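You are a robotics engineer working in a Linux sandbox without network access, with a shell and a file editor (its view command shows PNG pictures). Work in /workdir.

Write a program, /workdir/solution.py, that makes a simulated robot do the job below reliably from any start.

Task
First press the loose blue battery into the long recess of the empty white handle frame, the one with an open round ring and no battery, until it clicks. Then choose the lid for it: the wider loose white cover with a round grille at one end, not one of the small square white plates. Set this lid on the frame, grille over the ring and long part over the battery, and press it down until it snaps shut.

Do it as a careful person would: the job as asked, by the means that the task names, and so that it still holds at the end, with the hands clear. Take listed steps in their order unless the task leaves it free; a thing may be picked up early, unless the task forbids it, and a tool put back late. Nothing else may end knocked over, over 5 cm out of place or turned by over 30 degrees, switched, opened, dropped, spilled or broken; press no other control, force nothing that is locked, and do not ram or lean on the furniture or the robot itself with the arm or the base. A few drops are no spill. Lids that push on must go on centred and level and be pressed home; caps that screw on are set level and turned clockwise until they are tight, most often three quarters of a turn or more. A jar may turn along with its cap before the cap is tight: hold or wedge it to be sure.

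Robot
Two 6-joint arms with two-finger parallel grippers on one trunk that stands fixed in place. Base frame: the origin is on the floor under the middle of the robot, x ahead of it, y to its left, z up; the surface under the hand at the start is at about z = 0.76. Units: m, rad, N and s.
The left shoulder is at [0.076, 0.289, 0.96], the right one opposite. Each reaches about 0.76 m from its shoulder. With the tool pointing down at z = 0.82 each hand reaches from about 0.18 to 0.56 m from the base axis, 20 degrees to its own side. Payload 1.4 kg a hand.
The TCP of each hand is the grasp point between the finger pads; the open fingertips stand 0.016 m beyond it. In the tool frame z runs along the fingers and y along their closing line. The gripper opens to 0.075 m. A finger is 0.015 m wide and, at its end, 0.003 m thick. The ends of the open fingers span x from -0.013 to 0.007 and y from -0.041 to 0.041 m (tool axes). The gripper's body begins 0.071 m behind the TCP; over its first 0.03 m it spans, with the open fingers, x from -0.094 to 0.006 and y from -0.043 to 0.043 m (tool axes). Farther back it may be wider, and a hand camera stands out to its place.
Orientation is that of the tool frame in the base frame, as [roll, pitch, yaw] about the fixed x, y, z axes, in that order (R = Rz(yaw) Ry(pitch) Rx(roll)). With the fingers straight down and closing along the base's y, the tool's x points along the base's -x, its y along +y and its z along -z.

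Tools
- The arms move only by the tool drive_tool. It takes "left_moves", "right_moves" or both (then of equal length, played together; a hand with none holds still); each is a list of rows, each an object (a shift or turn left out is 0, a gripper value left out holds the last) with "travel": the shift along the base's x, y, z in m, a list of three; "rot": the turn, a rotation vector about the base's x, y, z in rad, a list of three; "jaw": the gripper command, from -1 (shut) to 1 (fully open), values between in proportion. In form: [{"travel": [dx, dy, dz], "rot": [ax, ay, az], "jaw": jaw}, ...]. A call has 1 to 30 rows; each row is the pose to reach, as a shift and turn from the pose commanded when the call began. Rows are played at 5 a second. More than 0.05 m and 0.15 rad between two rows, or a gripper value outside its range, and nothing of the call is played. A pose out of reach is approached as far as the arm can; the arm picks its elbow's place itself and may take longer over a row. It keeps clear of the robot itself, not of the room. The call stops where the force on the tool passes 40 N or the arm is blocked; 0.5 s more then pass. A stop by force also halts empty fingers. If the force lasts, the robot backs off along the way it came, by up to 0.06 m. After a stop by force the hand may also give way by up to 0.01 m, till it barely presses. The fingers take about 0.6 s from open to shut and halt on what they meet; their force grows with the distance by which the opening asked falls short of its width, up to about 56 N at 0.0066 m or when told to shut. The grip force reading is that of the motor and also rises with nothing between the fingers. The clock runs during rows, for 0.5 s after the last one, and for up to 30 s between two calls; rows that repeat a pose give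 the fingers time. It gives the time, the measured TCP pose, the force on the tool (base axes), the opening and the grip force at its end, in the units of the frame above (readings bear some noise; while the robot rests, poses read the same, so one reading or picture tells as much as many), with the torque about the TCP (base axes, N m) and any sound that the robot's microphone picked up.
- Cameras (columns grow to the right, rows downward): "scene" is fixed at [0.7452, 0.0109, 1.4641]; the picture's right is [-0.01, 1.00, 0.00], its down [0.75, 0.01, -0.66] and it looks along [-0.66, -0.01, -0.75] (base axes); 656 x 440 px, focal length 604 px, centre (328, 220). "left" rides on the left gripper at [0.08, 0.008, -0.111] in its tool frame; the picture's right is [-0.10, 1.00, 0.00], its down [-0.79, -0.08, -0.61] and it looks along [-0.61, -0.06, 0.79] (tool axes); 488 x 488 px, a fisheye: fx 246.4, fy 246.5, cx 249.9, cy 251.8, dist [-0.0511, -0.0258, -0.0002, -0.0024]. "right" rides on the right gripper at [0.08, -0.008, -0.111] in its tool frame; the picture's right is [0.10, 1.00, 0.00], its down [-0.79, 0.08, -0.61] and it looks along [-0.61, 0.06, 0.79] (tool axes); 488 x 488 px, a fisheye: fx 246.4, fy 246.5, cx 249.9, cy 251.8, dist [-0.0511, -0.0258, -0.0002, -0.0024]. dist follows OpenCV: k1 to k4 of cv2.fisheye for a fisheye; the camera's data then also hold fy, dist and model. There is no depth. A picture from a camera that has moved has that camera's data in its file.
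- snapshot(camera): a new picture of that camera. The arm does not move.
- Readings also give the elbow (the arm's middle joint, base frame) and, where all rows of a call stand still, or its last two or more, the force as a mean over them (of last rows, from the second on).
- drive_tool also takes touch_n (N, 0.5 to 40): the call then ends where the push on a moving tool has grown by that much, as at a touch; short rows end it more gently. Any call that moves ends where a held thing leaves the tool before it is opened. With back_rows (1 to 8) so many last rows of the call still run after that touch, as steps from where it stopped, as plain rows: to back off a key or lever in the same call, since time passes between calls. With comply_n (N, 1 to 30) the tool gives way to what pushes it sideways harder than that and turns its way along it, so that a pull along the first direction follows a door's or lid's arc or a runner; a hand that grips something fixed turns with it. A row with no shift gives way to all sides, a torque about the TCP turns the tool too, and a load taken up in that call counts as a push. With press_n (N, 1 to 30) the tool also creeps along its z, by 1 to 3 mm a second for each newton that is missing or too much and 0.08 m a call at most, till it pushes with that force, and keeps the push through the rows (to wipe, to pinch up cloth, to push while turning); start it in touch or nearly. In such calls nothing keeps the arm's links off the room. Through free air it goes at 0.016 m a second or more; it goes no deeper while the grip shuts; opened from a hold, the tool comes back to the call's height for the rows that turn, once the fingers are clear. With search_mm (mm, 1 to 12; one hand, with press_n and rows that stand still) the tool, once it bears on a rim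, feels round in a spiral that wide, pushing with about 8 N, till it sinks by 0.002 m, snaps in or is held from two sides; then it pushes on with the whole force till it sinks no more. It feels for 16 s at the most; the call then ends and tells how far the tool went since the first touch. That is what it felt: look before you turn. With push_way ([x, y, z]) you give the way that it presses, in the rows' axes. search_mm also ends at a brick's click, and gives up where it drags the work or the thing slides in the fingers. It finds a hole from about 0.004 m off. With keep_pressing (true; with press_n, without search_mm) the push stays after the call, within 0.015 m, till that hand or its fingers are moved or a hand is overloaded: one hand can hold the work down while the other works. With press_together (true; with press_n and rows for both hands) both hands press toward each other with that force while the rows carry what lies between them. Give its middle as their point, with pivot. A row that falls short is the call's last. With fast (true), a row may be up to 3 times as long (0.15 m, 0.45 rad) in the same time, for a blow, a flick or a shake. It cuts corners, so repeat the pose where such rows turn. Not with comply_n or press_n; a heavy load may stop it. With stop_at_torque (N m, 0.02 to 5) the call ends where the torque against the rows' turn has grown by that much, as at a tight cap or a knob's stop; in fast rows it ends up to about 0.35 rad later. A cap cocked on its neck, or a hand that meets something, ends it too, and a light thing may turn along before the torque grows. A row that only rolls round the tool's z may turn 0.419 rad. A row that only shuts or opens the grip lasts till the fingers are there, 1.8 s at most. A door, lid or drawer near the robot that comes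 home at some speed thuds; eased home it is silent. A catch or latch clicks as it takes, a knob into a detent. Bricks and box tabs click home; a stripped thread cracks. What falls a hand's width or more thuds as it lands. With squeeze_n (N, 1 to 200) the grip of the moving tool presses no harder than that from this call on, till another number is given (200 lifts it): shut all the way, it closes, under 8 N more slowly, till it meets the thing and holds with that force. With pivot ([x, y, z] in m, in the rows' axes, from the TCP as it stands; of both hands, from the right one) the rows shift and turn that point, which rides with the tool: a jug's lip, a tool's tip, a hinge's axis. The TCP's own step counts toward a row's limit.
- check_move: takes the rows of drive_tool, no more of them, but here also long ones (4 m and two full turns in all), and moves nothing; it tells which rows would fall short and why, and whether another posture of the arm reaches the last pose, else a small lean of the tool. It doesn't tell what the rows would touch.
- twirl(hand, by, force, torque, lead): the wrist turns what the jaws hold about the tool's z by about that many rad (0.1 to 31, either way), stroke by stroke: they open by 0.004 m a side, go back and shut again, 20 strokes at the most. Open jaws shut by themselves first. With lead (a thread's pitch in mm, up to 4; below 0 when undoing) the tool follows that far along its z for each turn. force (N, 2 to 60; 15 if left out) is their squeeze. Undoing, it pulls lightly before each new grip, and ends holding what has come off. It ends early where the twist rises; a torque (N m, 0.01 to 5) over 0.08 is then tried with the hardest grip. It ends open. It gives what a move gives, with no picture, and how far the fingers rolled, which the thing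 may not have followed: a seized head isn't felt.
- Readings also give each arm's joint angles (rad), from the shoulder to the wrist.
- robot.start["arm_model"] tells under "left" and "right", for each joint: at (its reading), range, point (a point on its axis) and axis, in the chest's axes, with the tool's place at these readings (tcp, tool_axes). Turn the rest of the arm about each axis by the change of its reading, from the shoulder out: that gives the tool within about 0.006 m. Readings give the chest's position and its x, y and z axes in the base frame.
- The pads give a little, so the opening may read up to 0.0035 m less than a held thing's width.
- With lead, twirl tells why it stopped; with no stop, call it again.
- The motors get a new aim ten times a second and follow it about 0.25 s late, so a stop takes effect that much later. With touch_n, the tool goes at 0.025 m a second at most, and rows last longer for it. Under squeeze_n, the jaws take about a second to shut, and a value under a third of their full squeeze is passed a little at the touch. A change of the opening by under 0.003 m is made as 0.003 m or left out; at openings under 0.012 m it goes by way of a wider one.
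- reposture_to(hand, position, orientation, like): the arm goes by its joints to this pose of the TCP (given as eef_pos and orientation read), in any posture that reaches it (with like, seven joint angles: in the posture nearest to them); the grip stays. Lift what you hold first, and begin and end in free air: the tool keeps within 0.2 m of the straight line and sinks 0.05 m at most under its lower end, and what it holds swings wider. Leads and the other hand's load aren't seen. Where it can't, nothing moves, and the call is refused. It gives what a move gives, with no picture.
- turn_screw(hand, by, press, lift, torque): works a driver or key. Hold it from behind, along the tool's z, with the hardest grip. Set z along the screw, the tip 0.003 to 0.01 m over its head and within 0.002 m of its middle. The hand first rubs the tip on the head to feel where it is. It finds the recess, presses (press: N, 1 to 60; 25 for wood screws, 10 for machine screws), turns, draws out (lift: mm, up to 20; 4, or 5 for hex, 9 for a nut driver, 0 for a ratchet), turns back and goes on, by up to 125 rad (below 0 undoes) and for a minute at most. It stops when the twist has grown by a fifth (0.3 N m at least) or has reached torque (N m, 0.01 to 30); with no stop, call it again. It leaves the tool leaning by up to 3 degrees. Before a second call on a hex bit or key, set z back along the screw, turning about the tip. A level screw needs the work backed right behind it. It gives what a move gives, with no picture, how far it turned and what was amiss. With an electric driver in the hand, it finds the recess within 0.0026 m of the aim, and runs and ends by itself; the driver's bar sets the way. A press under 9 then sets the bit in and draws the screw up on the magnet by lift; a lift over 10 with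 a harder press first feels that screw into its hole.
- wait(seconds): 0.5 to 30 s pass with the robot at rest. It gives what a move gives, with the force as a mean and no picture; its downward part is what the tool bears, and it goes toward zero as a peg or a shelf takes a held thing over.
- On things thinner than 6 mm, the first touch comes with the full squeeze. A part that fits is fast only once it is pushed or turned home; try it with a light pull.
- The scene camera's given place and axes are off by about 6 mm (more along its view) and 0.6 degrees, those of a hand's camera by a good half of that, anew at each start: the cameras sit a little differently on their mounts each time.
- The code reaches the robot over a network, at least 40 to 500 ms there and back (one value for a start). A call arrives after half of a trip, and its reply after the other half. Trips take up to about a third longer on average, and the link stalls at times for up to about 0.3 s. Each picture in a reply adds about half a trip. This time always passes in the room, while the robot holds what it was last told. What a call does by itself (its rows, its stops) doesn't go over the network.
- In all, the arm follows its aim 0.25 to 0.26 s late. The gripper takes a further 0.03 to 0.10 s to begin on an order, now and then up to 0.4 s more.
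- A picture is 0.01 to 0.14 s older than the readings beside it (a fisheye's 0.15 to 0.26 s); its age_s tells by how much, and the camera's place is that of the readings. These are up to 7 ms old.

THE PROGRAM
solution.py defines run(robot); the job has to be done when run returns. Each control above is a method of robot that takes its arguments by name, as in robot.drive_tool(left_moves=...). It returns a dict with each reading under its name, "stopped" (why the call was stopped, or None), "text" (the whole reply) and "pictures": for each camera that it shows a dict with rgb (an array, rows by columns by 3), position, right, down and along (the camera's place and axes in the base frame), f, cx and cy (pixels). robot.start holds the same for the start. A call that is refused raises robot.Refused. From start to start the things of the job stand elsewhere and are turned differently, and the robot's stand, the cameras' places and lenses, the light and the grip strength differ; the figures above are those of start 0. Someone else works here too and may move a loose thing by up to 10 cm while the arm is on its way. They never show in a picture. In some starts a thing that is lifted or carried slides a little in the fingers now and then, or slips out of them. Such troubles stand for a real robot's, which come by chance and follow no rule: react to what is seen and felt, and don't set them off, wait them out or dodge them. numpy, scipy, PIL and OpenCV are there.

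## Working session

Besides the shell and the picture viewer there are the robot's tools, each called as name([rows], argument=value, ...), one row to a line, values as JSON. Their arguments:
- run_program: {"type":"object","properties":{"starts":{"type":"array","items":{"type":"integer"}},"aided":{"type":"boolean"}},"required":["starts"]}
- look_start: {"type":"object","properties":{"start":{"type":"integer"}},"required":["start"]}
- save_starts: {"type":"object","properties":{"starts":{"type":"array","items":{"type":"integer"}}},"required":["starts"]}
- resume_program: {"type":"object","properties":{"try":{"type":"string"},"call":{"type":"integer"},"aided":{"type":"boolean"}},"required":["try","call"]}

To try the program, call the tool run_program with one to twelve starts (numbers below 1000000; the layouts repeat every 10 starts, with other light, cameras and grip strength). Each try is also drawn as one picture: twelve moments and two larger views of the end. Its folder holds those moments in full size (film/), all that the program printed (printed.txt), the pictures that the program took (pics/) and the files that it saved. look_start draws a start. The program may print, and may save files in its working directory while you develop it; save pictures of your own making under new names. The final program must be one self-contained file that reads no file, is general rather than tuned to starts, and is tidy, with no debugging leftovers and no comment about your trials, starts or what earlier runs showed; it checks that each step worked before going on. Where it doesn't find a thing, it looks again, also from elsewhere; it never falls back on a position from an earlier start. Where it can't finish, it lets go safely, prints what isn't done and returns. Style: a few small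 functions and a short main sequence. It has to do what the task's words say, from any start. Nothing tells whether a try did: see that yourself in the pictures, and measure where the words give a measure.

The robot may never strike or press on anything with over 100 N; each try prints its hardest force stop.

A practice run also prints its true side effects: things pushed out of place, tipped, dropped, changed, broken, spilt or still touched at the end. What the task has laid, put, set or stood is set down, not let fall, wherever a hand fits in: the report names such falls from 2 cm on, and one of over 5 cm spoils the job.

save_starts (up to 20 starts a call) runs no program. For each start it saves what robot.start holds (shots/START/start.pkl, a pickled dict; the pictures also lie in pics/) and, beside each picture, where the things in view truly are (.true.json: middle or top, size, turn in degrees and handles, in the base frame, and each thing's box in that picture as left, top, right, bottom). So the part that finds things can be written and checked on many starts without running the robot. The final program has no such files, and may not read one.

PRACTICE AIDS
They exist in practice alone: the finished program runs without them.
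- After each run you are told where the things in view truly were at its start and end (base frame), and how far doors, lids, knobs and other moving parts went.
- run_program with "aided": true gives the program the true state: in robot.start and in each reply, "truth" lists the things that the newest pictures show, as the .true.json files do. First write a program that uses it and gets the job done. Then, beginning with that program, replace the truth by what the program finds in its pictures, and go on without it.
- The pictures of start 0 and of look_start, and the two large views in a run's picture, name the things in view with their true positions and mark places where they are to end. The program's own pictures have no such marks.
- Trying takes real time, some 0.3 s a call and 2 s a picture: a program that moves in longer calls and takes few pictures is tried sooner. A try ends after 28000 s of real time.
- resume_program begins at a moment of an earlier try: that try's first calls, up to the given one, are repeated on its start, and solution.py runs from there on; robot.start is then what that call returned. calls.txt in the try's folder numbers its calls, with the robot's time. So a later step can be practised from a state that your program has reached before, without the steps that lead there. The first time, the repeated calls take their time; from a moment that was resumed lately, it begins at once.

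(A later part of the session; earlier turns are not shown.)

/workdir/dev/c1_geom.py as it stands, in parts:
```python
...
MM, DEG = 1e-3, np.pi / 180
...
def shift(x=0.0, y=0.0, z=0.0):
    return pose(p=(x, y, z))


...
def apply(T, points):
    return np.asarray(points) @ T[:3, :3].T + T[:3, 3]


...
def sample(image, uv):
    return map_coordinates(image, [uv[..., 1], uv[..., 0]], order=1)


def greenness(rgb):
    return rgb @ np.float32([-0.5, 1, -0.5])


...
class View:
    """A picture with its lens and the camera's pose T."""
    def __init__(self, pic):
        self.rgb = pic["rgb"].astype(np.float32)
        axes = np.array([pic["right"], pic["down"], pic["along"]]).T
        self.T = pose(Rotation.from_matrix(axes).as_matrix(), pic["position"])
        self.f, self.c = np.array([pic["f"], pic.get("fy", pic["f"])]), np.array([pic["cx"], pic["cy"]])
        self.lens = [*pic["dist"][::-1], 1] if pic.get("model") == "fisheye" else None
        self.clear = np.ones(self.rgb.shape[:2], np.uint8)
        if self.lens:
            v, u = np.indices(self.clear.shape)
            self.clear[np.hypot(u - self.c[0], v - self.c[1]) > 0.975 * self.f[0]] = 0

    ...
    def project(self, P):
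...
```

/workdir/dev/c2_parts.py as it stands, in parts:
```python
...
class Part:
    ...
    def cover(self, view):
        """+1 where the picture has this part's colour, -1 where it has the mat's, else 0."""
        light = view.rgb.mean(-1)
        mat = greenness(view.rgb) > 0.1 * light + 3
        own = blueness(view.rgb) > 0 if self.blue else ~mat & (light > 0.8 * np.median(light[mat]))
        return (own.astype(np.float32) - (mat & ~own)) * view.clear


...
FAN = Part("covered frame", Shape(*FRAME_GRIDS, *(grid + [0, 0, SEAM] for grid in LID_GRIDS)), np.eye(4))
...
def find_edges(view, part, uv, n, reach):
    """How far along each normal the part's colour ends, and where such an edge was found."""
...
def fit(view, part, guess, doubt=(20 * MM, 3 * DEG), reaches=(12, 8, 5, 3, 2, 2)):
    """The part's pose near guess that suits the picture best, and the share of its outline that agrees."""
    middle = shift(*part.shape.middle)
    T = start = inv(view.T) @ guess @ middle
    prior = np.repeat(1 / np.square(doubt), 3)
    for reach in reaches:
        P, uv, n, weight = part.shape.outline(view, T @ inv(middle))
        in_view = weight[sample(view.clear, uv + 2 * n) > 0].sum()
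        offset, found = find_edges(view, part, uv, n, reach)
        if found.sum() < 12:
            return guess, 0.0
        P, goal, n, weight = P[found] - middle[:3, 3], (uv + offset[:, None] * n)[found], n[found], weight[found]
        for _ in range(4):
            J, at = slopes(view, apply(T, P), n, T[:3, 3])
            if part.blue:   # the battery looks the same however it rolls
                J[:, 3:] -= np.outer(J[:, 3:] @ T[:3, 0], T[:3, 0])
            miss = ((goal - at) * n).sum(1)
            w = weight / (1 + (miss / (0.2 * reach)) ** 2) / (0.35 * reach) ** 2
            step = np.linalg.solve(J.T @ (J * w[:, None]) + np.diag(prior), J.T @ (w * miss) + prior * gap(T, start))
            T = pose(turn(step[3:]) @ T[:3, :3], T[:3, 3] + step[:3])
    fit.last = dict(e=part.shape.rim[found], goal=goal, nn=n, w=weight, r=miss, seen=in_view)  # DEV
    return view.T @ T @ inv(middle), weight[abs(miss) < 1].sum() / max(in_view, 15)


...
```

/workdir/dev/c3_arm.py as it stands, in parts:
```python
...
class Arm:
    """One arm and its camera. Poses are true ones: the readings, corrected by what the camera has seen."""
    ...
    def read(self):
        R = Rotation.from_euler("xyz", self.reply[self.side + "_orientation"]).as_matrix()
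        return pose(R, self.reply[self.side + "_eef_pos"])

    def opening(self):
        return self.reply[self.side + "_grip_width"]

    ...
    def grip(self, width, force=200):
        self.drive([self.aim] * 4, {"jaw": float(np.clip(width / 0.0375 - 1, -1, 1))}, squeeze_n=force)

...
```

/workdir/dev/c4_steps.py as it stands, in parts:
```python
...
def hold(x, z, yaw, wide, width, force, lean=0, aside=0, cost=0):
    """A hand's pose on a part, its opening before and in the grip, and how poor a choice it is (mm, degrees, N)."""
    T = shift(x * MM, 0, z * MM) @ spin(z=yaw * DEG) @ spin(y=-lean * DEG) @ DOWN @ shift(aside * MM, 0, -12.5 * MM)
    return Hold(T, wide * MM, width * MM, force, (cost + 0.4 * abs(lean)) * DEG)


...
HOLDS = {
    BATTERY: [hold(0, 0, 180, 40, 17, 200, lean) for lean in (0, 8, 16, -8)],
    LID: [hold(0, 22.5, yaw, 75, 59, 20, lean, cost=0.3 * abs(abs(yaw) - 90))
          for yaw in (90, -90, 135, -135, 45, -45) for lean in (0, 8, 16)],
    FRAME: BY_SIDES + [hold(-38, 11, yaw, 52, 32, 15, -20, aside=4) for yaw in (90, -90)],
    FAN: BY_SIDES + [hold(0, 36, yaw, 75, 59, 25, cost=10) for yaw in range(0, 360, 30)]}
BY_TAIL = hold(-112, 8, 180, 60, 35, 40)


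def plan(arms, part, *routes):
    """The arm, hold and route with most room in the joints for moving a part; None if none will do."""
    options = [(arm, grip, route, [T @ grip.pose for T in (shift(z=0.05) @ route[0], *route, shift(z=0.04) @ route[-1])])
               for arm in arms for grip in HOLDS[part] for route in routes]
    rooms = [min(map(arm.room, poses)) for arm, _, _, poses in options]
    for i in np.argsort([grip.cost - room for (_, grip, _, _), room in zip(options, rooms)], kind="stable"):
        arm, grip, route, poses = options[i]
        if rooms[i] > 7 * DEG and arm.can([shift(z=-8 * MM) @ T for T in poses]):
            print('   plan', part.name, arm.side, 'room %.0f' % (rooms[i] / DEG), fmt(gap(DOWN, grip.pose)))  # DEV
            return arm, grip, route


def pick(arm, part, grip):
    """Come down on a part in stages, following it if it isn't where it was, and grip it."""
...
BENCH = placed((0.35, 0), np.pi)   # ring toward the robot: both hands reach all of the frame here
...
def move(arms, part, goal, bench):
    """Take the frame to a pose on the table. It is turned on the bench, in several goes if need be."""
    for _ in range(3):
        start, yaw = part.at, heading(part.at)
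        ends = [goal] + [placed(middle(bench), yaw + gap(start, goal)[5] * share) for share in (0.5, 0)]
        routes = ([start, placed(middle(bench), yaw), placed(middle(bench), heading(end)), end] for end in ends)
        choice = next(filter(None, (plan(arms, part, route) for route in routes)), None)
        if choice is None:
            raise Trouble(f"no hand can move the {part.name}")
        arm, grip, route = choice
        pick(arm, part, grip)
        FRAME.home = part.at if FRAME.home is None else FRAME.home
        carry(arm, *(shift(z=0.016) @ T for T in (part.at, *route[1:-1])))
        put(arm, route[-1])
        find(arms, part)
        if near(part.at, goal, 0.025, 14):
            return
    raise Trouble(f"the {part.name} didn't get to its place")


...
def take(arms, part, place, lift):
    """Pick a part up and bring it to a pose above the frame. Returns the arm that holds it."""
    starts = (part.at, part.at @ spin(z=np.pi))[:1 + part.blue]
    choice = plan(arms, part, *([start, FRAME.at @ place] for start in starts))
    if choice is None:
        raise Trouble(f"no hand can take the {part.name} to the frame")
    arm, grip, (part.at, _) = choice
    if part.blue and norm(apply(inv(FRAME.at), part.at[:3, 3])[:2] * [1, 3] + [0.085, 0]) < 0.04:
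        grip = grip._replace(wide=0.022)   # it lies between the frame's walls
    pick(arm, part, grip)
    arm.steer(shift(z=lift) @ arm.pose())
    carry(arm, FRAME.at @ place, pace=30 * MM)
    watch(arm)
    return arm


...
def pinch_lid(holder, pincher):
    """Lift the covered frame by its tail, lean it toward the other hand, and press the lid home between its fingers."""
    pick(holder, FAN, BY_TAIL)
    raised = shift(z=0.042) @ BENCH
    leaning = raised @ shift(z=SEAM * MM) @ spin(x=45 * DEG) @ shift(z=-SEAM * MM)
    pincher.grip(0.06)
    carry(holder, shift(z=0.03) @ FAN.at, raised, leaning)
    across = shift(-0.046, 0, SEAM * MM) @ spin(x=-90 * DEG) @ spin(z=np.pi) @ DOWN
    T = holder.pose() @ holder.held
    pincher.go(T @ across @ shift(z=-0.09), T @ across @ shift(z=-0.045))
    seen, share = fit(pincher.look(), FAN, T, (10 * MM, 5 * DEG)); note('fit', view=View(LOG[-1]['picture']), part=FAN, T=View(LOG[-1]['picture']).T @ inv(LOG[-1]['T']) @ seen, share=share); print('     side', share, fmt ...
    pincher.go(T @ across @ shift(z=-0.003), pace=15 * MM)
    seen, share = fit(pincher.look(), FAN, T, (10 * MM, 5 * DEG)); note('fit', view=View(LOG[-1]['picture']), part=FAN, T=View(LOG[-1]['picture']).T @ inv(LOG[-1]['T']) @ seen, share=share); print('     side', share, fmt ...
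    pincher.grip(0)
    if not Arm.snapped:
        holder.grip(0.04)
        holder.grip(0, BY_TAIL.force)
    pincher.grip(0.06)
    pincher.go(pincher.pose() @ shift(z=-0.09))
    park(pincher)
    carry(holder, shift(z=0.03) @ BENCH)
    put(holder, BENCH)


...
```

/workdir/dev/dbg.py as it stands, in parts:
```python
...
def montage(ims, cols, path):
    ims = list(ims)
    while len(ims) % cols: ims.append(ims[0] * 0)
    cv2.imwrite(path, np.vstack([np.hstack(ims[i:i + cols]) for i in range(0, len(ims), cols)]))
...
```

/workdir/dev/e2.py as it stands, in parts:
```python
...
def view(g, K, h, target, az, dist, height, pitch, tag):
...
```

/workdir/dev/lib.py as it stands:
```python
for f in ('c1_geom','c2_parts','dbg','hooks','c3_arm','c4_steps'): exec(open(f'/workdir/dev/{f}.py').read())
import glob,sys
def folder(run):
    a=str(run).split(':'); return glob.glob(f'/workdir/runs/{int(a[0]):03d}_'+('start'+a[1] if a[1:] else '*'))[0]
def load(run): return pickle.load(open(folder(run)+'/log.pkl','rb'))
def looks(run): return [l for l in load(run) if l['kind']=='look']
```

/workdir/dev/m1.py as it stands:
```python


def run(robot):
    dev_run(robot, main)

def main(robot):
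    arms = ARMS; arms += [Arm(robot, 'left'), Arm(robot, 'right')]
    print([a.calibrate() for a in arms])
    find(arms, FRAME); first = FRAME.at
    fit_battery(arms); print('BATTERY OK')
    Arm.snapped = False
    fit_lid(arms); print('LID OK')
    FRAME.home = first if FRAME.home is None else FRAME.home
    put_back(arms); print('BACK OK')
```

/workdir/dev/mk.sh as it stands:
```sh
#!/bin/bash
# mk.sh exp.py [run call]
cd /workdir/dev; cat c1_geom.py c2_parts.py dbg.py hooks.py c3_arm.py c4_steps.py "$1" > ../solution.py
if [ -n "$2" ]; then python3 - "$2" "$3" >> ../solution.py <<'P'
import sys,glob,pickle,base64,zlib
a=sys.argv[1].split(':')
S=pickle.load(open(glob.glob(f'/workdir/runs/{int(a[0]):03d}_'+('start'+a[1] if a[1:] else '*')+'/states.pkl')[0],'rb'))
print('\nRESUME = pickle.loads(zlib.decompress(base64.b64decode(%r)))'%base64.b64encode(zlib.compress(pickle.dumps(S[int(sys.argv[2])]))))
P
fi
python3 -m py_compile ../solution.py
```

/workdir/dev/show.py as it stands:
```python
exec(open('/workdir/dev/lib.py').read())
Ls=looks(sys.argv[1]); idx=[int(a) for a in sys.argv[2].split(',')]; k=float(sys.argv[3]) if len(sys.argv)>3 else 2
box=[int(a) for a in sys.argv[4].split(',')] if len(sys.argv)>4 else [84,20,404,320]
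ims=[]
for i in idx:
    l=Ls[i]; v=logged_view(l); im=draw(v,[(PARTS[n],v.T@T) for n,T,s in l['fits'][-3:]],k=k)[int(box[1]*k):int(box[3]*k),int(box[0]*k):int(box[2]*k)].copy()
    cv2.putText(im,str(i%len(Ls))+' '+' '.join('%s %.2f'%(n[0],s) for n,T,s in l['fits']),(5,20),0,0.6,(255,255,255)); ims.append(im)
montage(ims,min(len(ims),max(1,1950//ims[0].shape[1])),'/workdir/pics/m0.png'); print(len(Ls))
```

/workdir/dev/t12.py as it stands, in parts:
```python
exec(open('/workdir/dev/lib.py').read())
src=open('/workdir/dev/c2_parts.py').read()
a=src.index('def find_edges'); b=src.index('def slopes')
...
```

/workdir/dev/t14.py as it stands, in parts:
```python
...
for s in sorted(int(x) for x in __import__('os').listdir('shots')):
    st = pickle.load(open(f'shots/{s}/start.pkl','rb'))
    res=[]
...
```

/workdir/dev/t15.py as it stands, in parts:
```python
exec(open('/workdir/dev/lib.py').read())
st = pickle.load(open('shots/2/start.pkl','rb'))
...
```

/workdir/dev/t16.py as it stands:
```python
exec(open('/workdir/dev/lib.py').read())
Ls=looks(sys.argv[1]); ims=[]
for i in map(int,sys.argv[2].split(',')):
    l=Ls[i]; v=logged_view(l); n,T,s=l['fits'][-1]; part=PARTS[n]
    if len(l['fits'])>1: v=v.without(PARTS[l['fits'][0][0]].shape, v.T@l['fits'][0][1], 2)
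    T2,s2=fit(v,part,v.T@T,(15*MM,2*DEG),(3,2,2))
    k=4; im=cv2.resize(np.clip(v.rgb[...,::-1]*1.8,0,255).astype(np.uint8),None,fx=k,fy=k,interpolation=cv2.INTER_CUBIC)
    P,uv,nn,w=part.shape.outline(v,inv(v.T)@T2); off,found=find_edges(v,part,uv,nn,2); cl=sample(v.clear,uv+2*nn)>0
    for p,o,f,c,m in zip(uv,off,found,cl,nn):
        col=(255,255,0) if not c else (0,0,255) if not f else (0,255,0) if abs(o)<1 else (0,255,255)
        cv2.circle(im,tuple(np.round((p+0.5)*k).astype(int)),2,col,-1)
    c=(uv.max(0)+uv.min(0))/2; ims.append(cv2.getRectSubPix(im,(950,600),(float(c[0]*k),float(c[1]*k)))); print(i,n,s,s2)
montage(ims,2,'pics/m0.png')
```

View /workdir/pics/m0.png

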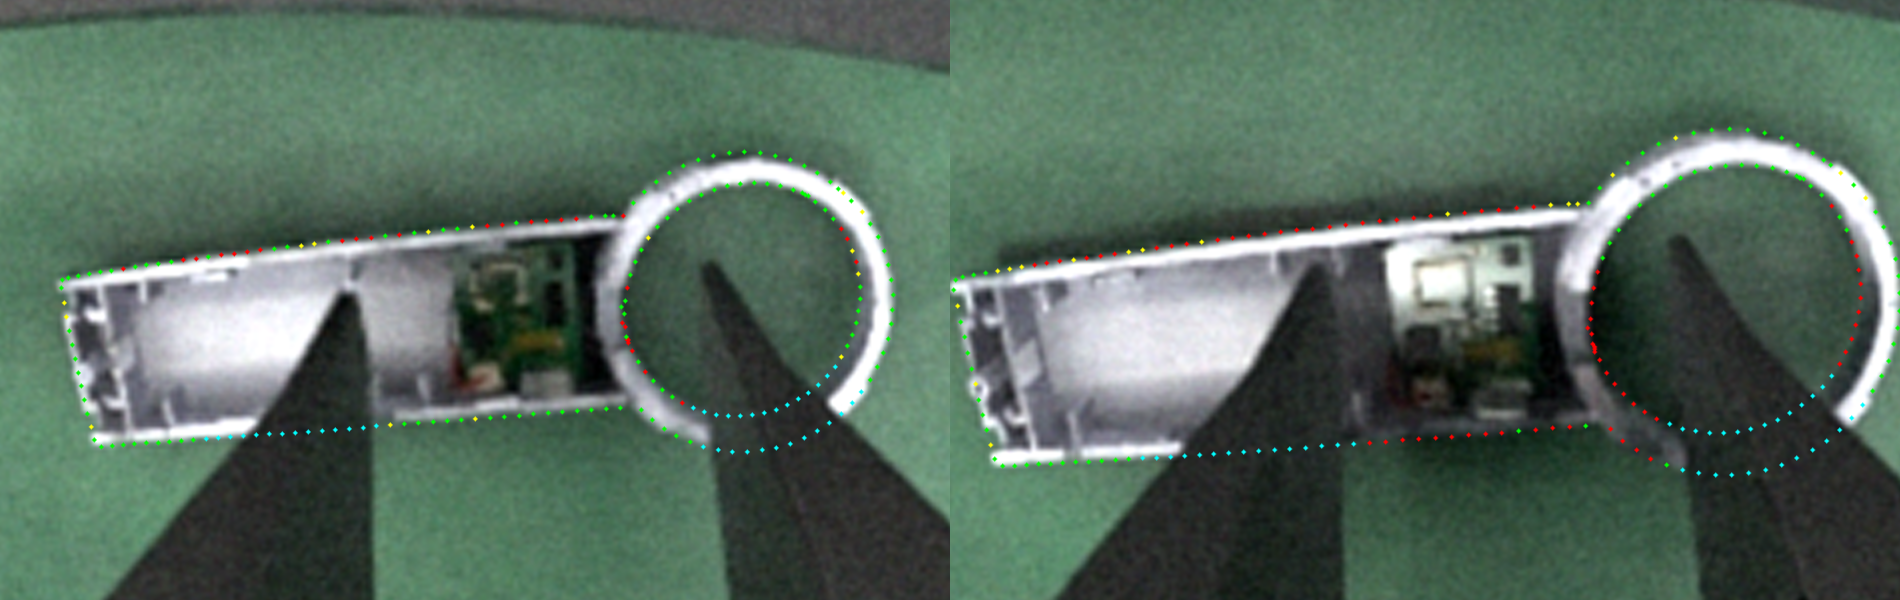

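```bash
cd /workdir; python3 - <<'E'
p='dev/c2_parts.py'; s=open(p).read()
s=s.replace('''        in_view = weight[sample(view.clear, uv + 2 * n) > 0].sum()
        offset, found = find_edges(view, part, uv, n, reach)
''','''        offset, found = find_edges(view, part, uv, n, reach)
        telling = found | part.blue | (sample(view.green, uv + 2 * n) > 12)   # in deep shade a missing edge says little
        in_view = (weight * np.where(telling, 1, 0.3))[sample(view.clear, uv + 2 * n) > 0].sum()
''')
s=s.replace("mat = greenness(view.rgb) > 0.1 * light + 3","mat = view.green > 0.1 * light + 3")
open(p,'w').write(s)
p='dev/c1_geom.py'; s=open(p).read()
s=s.replace('''        self.rgb = pic["rgb"].astype(np.float32)
''','''        self.rgb = pic["rgb"].astype(np.float32)
        self.green = greenness(self.rgb)
''')
open(p,'w').write(s)
p='dev/c4_steps.py'; s=open(p).read()
s=s.replace("[hold(-38, 11, yaw, 52, 32, 15, -20, aside=4)","[hold(-38, 12.5, yaw, 52, 32, 15, -20, aside=2)")
s=s.replace("BY_TAIL = hold(-112, 8, 180, 60, 35, 40)","BY_TAIL = [hold(-112, 8, 180, 60, 35, 40, lean) for lean in (0, 8, 16)]")
s=s.replace("def plan(arms, part, *routes):","def plan(arms, holds, *routes):")
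s=s.replace("for grip in HOLDS[part] for route","for grip in holds for route")
s=s.replace("(shift(z=0.05) @ route[0], *route","(shift(z=0.065) @ route[0], *route")
s=s.replace("print('   plan', part.name, arm.side","print('   plan', arm.side")
s=s.replace("plan(arms, part, route)","plan(arms, HOLDS[part], route)").replace("plan(arms, part, *([start","plan(arms, HOLDS[part], *([start")
s=s.replace('''    pick(holder, FAN, BY_TAIL)
''','''    _, grip, _ = plan([holder], BY_TAIL, [FAN.at, BENCH])
    pick(holder, FAN, grip)
''').replace("holder.grip(0, BY_TAIL.force)","holder.grip(0, grip.force)")
open(p,'w').write(s)
E
python3 dev/t16.py 49:22 3,4; cat dev/t8.py; python3 dev/t8.py 2>&1 | tail -30; bash dev/mk.sh m1.py
```

```text
3 frame 0.7187343546259645 0.8362613747569989
4 frame 0.4829309170938141 0.6751924201637948
for f in ('c1_geom','c2_parts','dbg'): exec(open(f'dev/{f}.py').read())
import time
for i in range(20):
    S=pickle.load(open(f'shots/{i}/start.pkl','rb')); th=json.load(open(f'shots/{i}/pics/000_scene.true.json'))['things']; out=''
    t0=time.time()
    for c in ('scene','left','right'):
        v=View(S['pictures'][c]); out+=' |'
        for part in (FRAME,LID,BATTERY):
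            detect.log=[]; T=detect(v,part); W=true_pose(th,part)
            if T is None: out+=' %s NONE %s'%(part.name[0],[tuple(map(float,x)) for x in detect.log])
            else:
                g=gap(W,T); a=(g[5]/DEG+90)%180-90 if part.blue else g[5]/DEG
                if part.blue: a=(heading(T)/DEG+90)%180-90
                out+=' %s %2.0f %3.0f %.2f'%(part.name[0],norm(g[:2])*1000,a,max(detect.log)[0])
    print(i,out,'%.1fs'%(time.time()-t0))
0  | f  8   1 0.95 l  7   0 0.95 b  3  -1 0.99 | f 14  -3 0.96 l NONE [(0.68, 0.24), (0.44, 0.33), (0.37, 0.15)] b 17  -2 0.99 | f 13   3 0.98 l  9   1 0.93 b 17  -3 0.98 3.7s
1  | f 12  -0 0.95 l 10   1 1.00 b 10  -0 1.00 | f 15  -5 0.98 l NONE [(0.62, 0.18), (0.65, 0.24), (0.44, 0.16)] b 25  -4 0.98 | f 14   0 0.93 l 11  -1 0.98 b 22   1 0.97 3.7s
2  | f  3   1 0.97 l 10  -0 0.92 b  4  -1 0.99 | f 16  -0 0.93 l 10   6 0.82 b 17  -1 0.99 | f 13   2 0.99 l  8   2 0.99 b 23  -2 0.97 3.6s
3  | f 13  -0 1.00 l 11   0 1.00 b  5  -1 0.98 | f 17  -5 0.96 l 37  -6 0.93 b  6  -5 0.99 | f 20  -1 0.97 l 19  -2 0.95 b 43  -3 1.00 3.5s
4  | f  7   0 0.97 l 10  -0 0.97 b 13  -0 1.00 | f  9   1 0.98 l 14   1 0.97 b  7   1 0.97 | f 41   3 0.83 l 21   4 0.77 b 37  -1 0.98 3.5s
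5  | f  9   1 0.99 l 10  -0 0.95 b  3  -0 0.99 | f  9  -1 0.97 l 14  -0 0.96 b  4  -2 1.00 | f 17  -2 0.94 l 17  -1 0.96 b 42  -0 0.99 3.5s
6  | f 10  -0 0.98 l 11  -0 1.00 b 15  -1 0.98 | f  9   1 0.97 l 11   7 0.88 b 326 -89 0.82 | f  4  -0 0.94 l  3  -1 1.00 b 16  -2 0.99 3.8s
7  | f 15  -1 0.97 l 13   1 0.97 b 21   0 0.97 | f 12   1 0.93 l NONE [(0.31, 0.1), (0.35, 0.21), (0.64, 0.4)] b 12  -0 0.98 | f 18  -2 0.96 l 21  -1 0.91 b 19  -4 0.97 3.5s
8  | f  9  -0 0.96 l 13   0 1.00 b 19  -0 1.00 | f  7  -0 0.97 l 10   8 0.85 b  6   0 0.98 | f 25  -3 0.98 l NONE [(0.6, 0.14), (0.22, -0.14), (0.25, -0.12)] b 34  -1 0.95 4.0s
9  | f 15   2 0.94 l  7  -0 0.99 b  4  -1 1.00 | f 15  -0 0.95 l 12   7 0.83 b 12  -1 0.99 | f 12  -1 1.00 l 10   1 0.93 b 17  -2 0.99 4.1s
10  | f  6   1 0.87 l  7   0 0.98 b 10  -1 0.97 | f 19  -2 0.97 l NONE [(0.66, 0.19), (0.29, 0.1), (0.34, 0.2)] b 17  -1 0.99 | f  4   2 0.98 l  4   1 0.99 b  8  -1 0.97 3.9s
11  | f  4   0 0.97 l  2   2 0.99 b 10   1 0.99 | f 16  -5 0.97 l NONE [(0.56, 0.21), (0.56, 0.19), (0.51, 0.31)] b 24  -4 0.97 | f 16  -0 0.98 l 13  -1 0.95 b 30  -2 0.98 3.8s
12  | f 11  -1 0.98 l 12  -0 0.92 b  9  -1 1.00 | f 19  -0 0.94 l 14   7 0.81 b 18  -1 0.99 | f 17   2 0.97 l 14   2 0.96 b 29  -3 0.97 3.8s
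13  | f 17  -1 0.93 l 12  -1 0.98 b 17  -2 0.99 | f 12  -5 0.96 l 33  -6 0.95 b 10  -6 0.99 | f 261  85 0.63 l 15  -1 0.94 b 33  -2 1.00 3.9s
14  | f  8   0 0.91 l 20   0 0.94 b 12   0 0.92 | f  7   2 0.97 l 12   1 0.93 b  6   1 0.99 | f 44   4 1.00 l 25   5 0.92 b 45   2 0.85 4.0s
15  | f  5   0 0.98 l  4   1 0.93 b  9   0 1.01 | f 14  -2 0.93 l 19  -0 0.93 b  8  -1 0.99 | f 16  -2 0.96 l 17  -1 0.89 b 39  -3 0.99 4.4s
16  | f  6   0 0.95 l  8   1 0.93 b  4   0 0.98 | f  6   1 0.94 l 12   1 0.90 b  8  -1 0.81 | f  7  -1 0.89 l  5  -1 0.90 b 12   0 0.97 4.3s
17  | f 11  -0 0.95 l 11   1 0.90 b 24  -2 0.97 | f 11   1 0.95 l  9  -0 0.99 b 11  -0 0.96 | f 11  -2 0.97 l 14  -2 1.00 b 28  -4 1.00 4.3s
18  | f  9   2 0.92 l  7   1 0.93 b 16   0 0.99 | f  9   0 0.89 l  6   1 0.99 b 11   0 0.98 | f 28  -3 0.95 l NONE [(0.7, 0.24), (0.37, -0.0), (0.36, 0.22)] b 37  -1 0.94 3.9s
19  | f 20   1 0.94 l 21   0 0.94 b 14  -1 0.96 | f 16  -0 0.98 l 13   8 0.86 b 13  -1 0.99 | f  7   0 0.96 l  7   0 0.88 b 25  -3 0.98 3.9s
```

run_program(starts=[22,13], aided=true)

```text
start 22: the program ran to its end; ended at 28 s after 24 calls; force stops 0; side effects: none; picture: runs/050_start22/film.png
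truly, at the start (base frame, m): handle frame middle [0.217, -0.07, 0.771], turned 9.0 degrees; rear shell middle [0.387, -0.15, 0.779], turned 90.0 degrees; battery cell middle [0.335, 0.22, 0.769], turned 90.0 degrees; screw tray middle [0.619, 0.078, 0.773], turned 94.0 degrees; screw tray middle [0.638, 0.165, 0.773], turned 96.0 degrees; fan rotor middle [0.588, -0.372, 0.793], turned to 0.0 degrees (shut 0.0, open 360.0); motor housing middle [0.588, -0.372, 0.773], turned -135.0 degrees; driver bit middle [0.623, 0.365, 0.778], turned to 0.0 degrees (shut 0.0, open 360.0)
truly, at the end (base frame, m): handle frame middle [0.269, -0.045, 0.771], turned 7.0 degrees; rear shell middle [0.387, -0.15, 0.779], turned 90.0 degrees; battery cell middle [0.335, 0.22, 0.769], turned 90.0 degrees; screw tray middle [0.619, 0.078, 0.773], turned 94.0 degrees; motor plug middle [0.535, -0.329, 0.763], turned -130.0 degrees; motor lead middle [0.556, -0.342, 0.775]; screw tray middle [0.638, 0.165, 0.773], turned 96.0 degrees; fan rotor middle [0.588, -0.372, 0.793], turned to 0.0 degrees (shut 0.0, open 360.0); motor housing middle [0.588, -0.372, 0.773], turned -135.0 degrees
truly, parts that move: fan rotor turns from 0 (shut) to 360 (open) degrees: 0 at the start, 0 to 0 on the way, 0 at the end; driver bit turns from 0 (shut) to 360 (open) degrees: 0 at the start, 0 to 0 on the way, 0 at the end; vane wheel turns from 0 (shut) to 360 (open) degrees: 0 at the start, 0 to 0 on the way, 0 at the end; fan rotor turns from 0 (shut) to 360 (open) degrees: 0 at the start, 0 to 0 on the way, 0 at the end; fan rotor turns from 0 (shut) to 360 (open) degrees: 0 at the start, 0 to 0 on the way, 0 at the end
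Traceback (most recent call last):
  File "solution.py", line 523, in follow
    self.drive(aims[i:i + 22])
    ~~~~~~~~~~^^^^^^^^^^^^^^^^
  File "solution.py", line 505, in drive
    raise Trouble(f"the {self.side} arm was stopped: {stop}")
<run_path>.Trouble: the left arm was stopped: stopped in row 9 (left hand): the held thing left the tool; the commanded pose is now the measured one
Traceback (most recent call last):

start 13: the program ran to its end; ended at 14 s after 12 calls; force stops 0; side effects: none; picture: runs/050_start13/film.png
truly, at the start (base frame, m): handle frame middle [0.369, 0.003, 0.771], turned 90.0 degrees; rear shell middle [0.387, -0.2, 0.779], turned 90.0 degrees; battery cell middle [0.335, 0.17, 0.769], turned 90.0 degrees; screw tray middle [0.619, 0.028, 0.773], turned 94.0 degrees; screw tray middle [0.638, 0.115, 0.773], turned 96.0 degrees; driver bit middle [0.623, 0.315, 0.778], turned to 0.0 degrees (shut 0.0, open 360.0); vane wheel middle [0.438, 0.47, 0.783], turned to 0.0 degrees (shut 0.0, open 360.0); fan rotor middle [0.588, -0.422, 0.793], turned to 0.0 degrees (shut 0.0, open 360.0); motor housing middle [0.588, -0.422, 0.773], turned -135.0 degrees
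truly, at the end (base frame, m): handle frame middle [0.369, 0.003, 0.771], turned 90.0 degrees; battery cell middle [0.335, 0.17, 0.769], turned 90.0 degrees; rear shell middle [0.387, -0.2, 0.779], turned 90.0 degrees; vane wheel middle [0.438, 0.47, 0.783], turned to 0.0 degrees (shut 0.0, open 360.0); screw tray middle [0.638, 0.115, 0.773], turned 96.0 degrees; driver bit middle [0.623, 0.315, 0.778], turned to 0.0 degrees (shut 0.0, open 360.0); screw tray middle [0.619, 0.028, 0.773], turned 94.0 degrees; fan rotor middle [0.588, -0.422, 0.793], turned to 0.0 degrees (shut 0.0, open 360.0); air speed tester middle [0.497, 0.508, 0.778], turned 90.0 degrees; motor housing middle [0.588, -0.422, 0.773], turned -135.0 degrees; electric screwdriver middle [0.728, 0.35, 0.778], turned 109.0 degrees; cooling plate middle [0.669, -0.451, 0.762], turned 82.0 degrees
truly, parts that move: driver bit turns from 0 (shut) to 360 (open) degrees: 0 at the start, 0 to 0 on the way, 0 at the end; vane wheel turns from 0 (shut) to 360 (open) degrees: 0 at the start, 0 to 0 on the way, 0 at the end; fan rotor turns from 0 (shut) to 360 (open) degrees: 0 at the start, 0 to 0 on the way, 0 at the end; driver lever turns from 0 (shut) to 7 (open) degrees: -0 at the start, -0 to -0 on the way, -0 at the end
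Traceback (most recent call last):
  File "solution.py", line 537, in go
    self.follow([self.joints_for(T) for T in poses], pace, rest=1)
                 ~~~~~~~~~~~~~~~^^^
  File "solution.py", line 533, in joints_for
    raise Trouble(f"the {self.side} hand doesn't reach {T[:3, 3].round(3)}")
<run_path>.Trouble: the left hand doesn't reach [0.34  0.169 0.846]
Traceback (most recent call last):
```

```bash
cd /workdir; head -22 runs/050_start22/out.txt | cut -c1-200; head -22 runs/050_start13/out.txt | cut -c1-200; python3 dev/show.py 50:22 2,3,4 1.5 30,20,458,380
```

```text
[True, True]
  3 t  3.0 l p[271. 360. 951.] off[ 1. -0.  1.] F[3. 0. 2.] w75.0   F[209. -19.] 99 
  4 t  5.8 r p[ 271. -362.  951.] off[ 1. -2.  1.] F[3. 0. 1.] w75.0   F[209. -19.] 99 
   find frame [(np.float64(1.0), np.float64(0.71)), (np.float64(0.49), np.float64(0.3)), (np.float64(0.11), np.float64(0.49))] [ 0.209 -0.025]
   find frame [(np.float64(1.0), np.float64(0.71)), (np.float64(0.49), np.float64(0.3)), (np.float64(0.12), np.float64(0.49))] [ 0.209 -0.025]
   find battery [(np.float64(0.99), np.float64(0.98)), (np.float64(0.98), np.float64(0.98))] [0.329 0.218]
   find lid [(np.float64(1.0), np.float64(0.83)), (np.float64(0.64), np.float64(0.13)), (np.float64(0.33), np.float64(-0.01))] [ 0.337 -0.155]
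   plan left room 18 [ -38.0   -2.4   24.9 mm |  15.7  15.7 -89.0 deg]
 14 t 11.5 l p[271. 360. 951.] off[ 1. -0.  1.] F[ 2. -0.  1.] w51.9   F[209. -19.] 99 
 15 t 15.3 l p[219. -61. 852.] off[1. 1. 2.] F[-0.  2.  0.] w51.9   F[209. -19.] 99 
     see frame f0.90 #2 fix [  -0.2    0.3    6.1 mm |   2.0   1.5   0.0 deg] moved [ 0.4 16.1] -1.9
 17 t 18.3 l p[217. -45. 812.] off[-1. -3.  5.] F[-1.  0.  2.] w51.9   F[209. -19.] 99 
     see frame f0.84 #3 fix [  -0.1   -0.0    1.1 mm |  -0.0   1.0   0.0 deg] moved [2.3 0.4] 0.3
 19 t 21.1 l p[221. -47. 786.] off[ 1. -1.  5.] F[-2.  1.  1.] w51.9   F[209. -19.] 99 
     see frame f0.77 #4 fix [  -0.0    0.1    0.9 mm |   0.6   0.1  -0.0 deg] moved [ 0.3 -0.7] 0.4
 21 t 24.1 l p[220. -45. 785.] off[-1. -0.  4.] F[-0. -0.  1.] w33.9   F[211. -19.] 97 
 22 t 27.4 l p[324.   0. 804.] off[-17. -10.   3.] F[ 1. -2. -0.] w0.2  ['stopped in row 9 (left hand): the held thing left the tool F[263.   6.] 97 
Traceback (most recent call last):
  File "solution.py", line 393, in dev_run
    try: main(robot)
         ~~~~^^^^^^^
  File "solution.py", line 934, in main
[True, False]
  3 t  2.9 l p[271. 360. 950.] off[1. 1. 0.] F[3. 0. 2.] w74.9   F[318.   3.] 180 
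  4 t  5.5 r p[ 271. -364.  950.] off[ 1. -5. -0.] F[2. 0. 1.] w74.9   F[318.   3.] 180 
   find frame [(np.float64(0.44), np.float64(0.35)), (np.float64(0.95), np.float64(0.78)), (np.float64(0.15), np.float64(0.55))] [0.332 0.008]
   find frame [(np.float64(0.44), np.float64(0.34)), (np.float64(0.94), np.float64(0.78)), (np.float64(0.15), np.float64(0.56))] [0.334 0.007]
   find battery [(np.float64(0.97), np.float64(0.99)), (np.float64(0.99), np.float64(0.99)), (np.float64(0.4), np.float64(0.38))] [0.335 0.187]
   find lid [(np.float64(0.97), np.float64(0.94)), (np.float64(0.64), np.float64(0.22)), (np.float64(0.29), np.float64(0.46))] [ 0.344 -0.192]
   plan left room 25 [   3.4   -0.0   12.0 mm |  25.1  -0.0 178.2 deg]
  8 t  9.7 l p[270. 360. 949.] off[-0.  0. -1.] F[3. 0. 1.] w40.0   F[318.   3.] 180 
  9 t 12.1 l p[333. 186. 850.] off[ 1. -2.  4.] F[1. 1. 2.] w40.0   F[318.   3.] 180 
     see battery b0.59 #2 fix [   0.0    0.0   -6.9 mm |   0.0   0.1   0.0 deg] moved [  0.7 -18.3] 175.9
 11 t 13.6 l p[333. 186. 857.] off[ 1. -2.  4.] F[1. 1. 1.] w40.0   F[318.   3.] 180 
Traceback (most recent call last):
  File "solution.py", line 393, in dev_run
    try: main(robot)
         ~~~~^^^^^^^
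  File "solution.py", line 934, in main
    fit_battery(arms); print('BATTERY OK')
    ~~~~~~~~~~~^^^^^^
  File "solution.py", line 859, in fit_battery
    arm = take(arms, BATTERY, cell(-82, 42), 0.03)
  File "solution.py", line 808, in take
5
```

View /workdir/pics/m0.png

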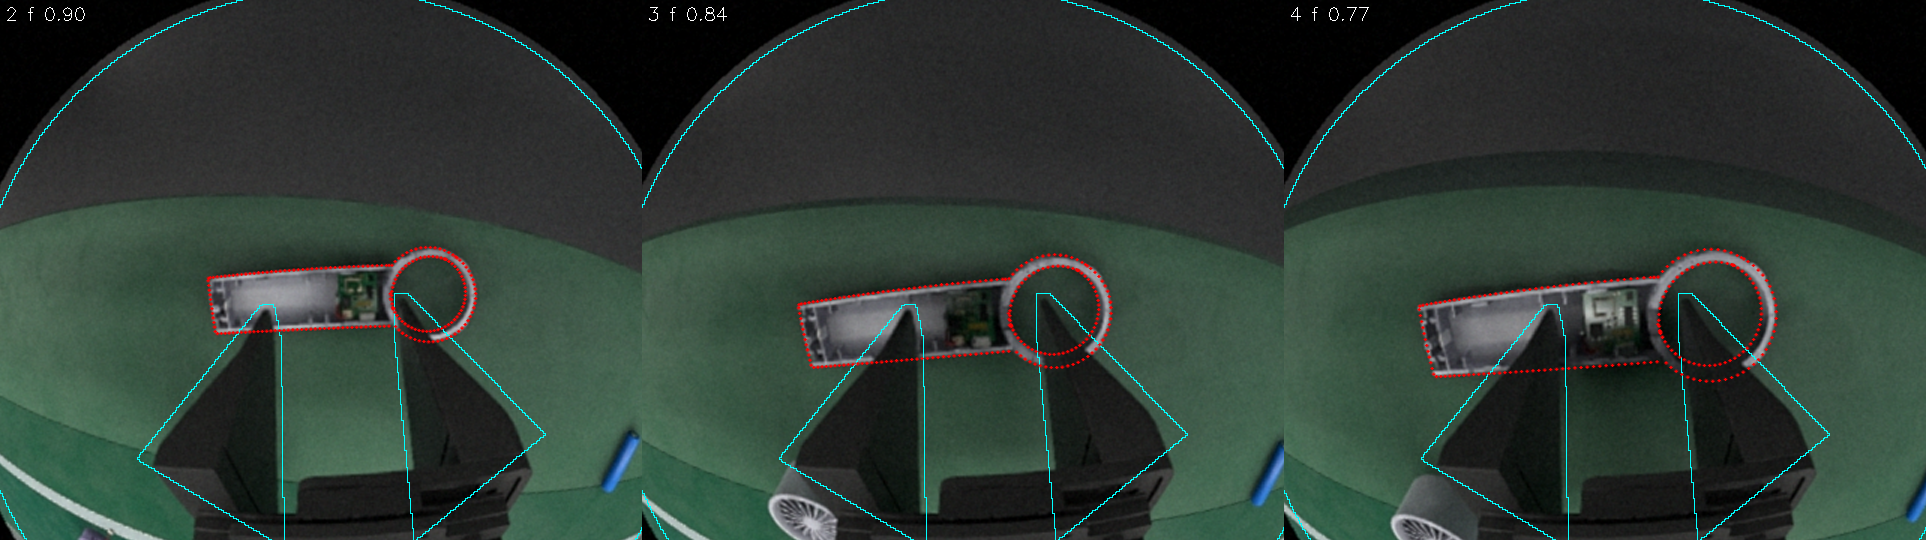

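```bash
cd /workdir; cat > dev/t17.py <<'E'
exec(open('/workdir/dev/lib.py').read())
import os
rows=[]; ims=[]
def cal(arm, view):
    half = arm.opening() / 2 + arm.TIP[1]
    tips = np.array([(arm.TIP[0], side * half, arm.TIP[2]) for side in (-1, 1)])
    seen = []; pats=[]
    for u, v in np.round(view.project(apply(inv(arm.mount), tips))).astype(int):
        patch = cv2.resize(cv2.GaussianBlur(view.rgb[v - 22:v + 26, u - 22:u + 22, 1], (0, 0), 0.6), None, fx=4, fy=4)
        dark = (patch < (np.percentile(patch, 4) + np.median(patch)) / 2).astype(np.uint8)
        dark = cv2.morphologyEx(dark, cv2.MORPH_OPEN, cv2.getStructuringElement(cv2.MORPH_ELLIPSE, (11, 11)))
        _, labels, stats, _ = cv2.connectedComponentsWithStats(dark)
        y, x = np.nonzero(labels == 1 + stats[1:, 4].argmax())
        seen.append((u - 22 + (x[y < y.min() + 12].mean() - 1.5) / 4, v - 22 + (y.min() - 1.5) / 4))
        im=cv2.resize(np.clip(view.rgb[v - 22:v + 26, u - 22:u + 22, ::-1]*1.5,0,255).astype(np.uint8),None,fx=4,fy=4); cv2.circle(im,(int(x[y < y.min() + 12].mean()),int(y.min())),2,(0,0,255),-1); pats.append(im)
    rays = view.rays(np.array(seen)) @ arm.mount[:3, :3].T
    ranges = np.linalg.lstsq(np.c_[-rays[0], rays[1]], tips[1] - tips[0], rcond=None)[0]
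    places = tips - rays * ranges[:, None]
    return norm(places[0] - places[1])/MM, (places.mean(0)-arm.mount[:3,3])/MM, np.hstack(pats)
for s in range(20):
    st = pickle.load(open(f'shots/{s}/start.pkl','rb'))
    class R: start = st
    out=''
    for side in 'left','right':
        a=Arm(R,side); d,off,im=cal(a,View(st['pictures'][side])); out+=' | %.2f %s'%(d,off.round(1))
        if d>0.9: cv2.putText(im,f'{s}{side[0]} {d:.1f}',(3,15),0,0.5,(255,255,255)); ims.append(im)
    print(s,out)
montage(ims,5,'pics/m0.png')
E
python3 dev/t17.py
```

```text
0  | 0.09 [-1.  -1.8 -0.4] | 0.20 [-6.7 -2.8  5. ]
1  | 0.15 [0.4 1.5 1.7] | 0.61 [ 2.   0.  -3.2]
2  | 0.02 [ 4.7 -1.  -6.5] | 0.08 [ 1.2  1.4 -1.5]
3  | 0.09 [-1.3 -0.2  2.4] | 0.47 [-0.6  0.1 -1.5]
4  | 0.33 [ 1.   0.8 -0.4] | 0.33 [0.1 2.3 8.9]
5  | 0.46 [ 1.5 -3.9 -1.4] | 0.12 [ 0.8 -2.1 -2.2]
6  | 0.48 [ 5.3  0.1 -4.8] | 0.03 [-2.   2.1  0.5]
7  | 0.06 [ 3.4 -0.3  5.4] | 0.63 [ 1.3 -3.4 -0.1]
8  | 0.38 [ 2.6  4.3 -2.3] | 1.06 [ 4.8 -0.6 -1.3]
9  | 0.11 [-0.6 -1.   2.3] | 0.57 [-4.1  2.2  4.1]
10  | 0.50 [-5.4  0.8  2.8] | 0.18 [ 0.8 -0.   0.7]
11  | 0.18 [ 1.2  1.2 -4. ] | 0.59 [ 3.2  0.3 -0.1]
12  | 0.44 [-4.2  2.2  3.7] | 0.43 [-4.7  1.8  3.7]
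13  | 1.06 [ 2.  -0.5  0.7] | 8.31 [-16.    6.6  12.9]
14  | 0.22 [ 1.3 -0.8 -0.6] | 0.04 [-2.5  2.7 -1.6]
15  | 0.62 [-0.9  1.5  3.2] | 1.29 [-2.9  2.5  4.9]
16  | 0.49 [4.2 2.  1.1] | 0.12 [ 3.8  3.2 -3.7]
17  | 0.02 [ 2.9 -0.9 -5.2] | 0.18 [ 0.8 -0.3  2.9]
18  | 0.58 [-0.8  3.9 -1. ] | 0.01 [-0.4 -0.3  0.5]
19  | 0.19 [-3.6  0.9  2.4] | 0.19 [ 3.3 -1.1 -0.2]
```

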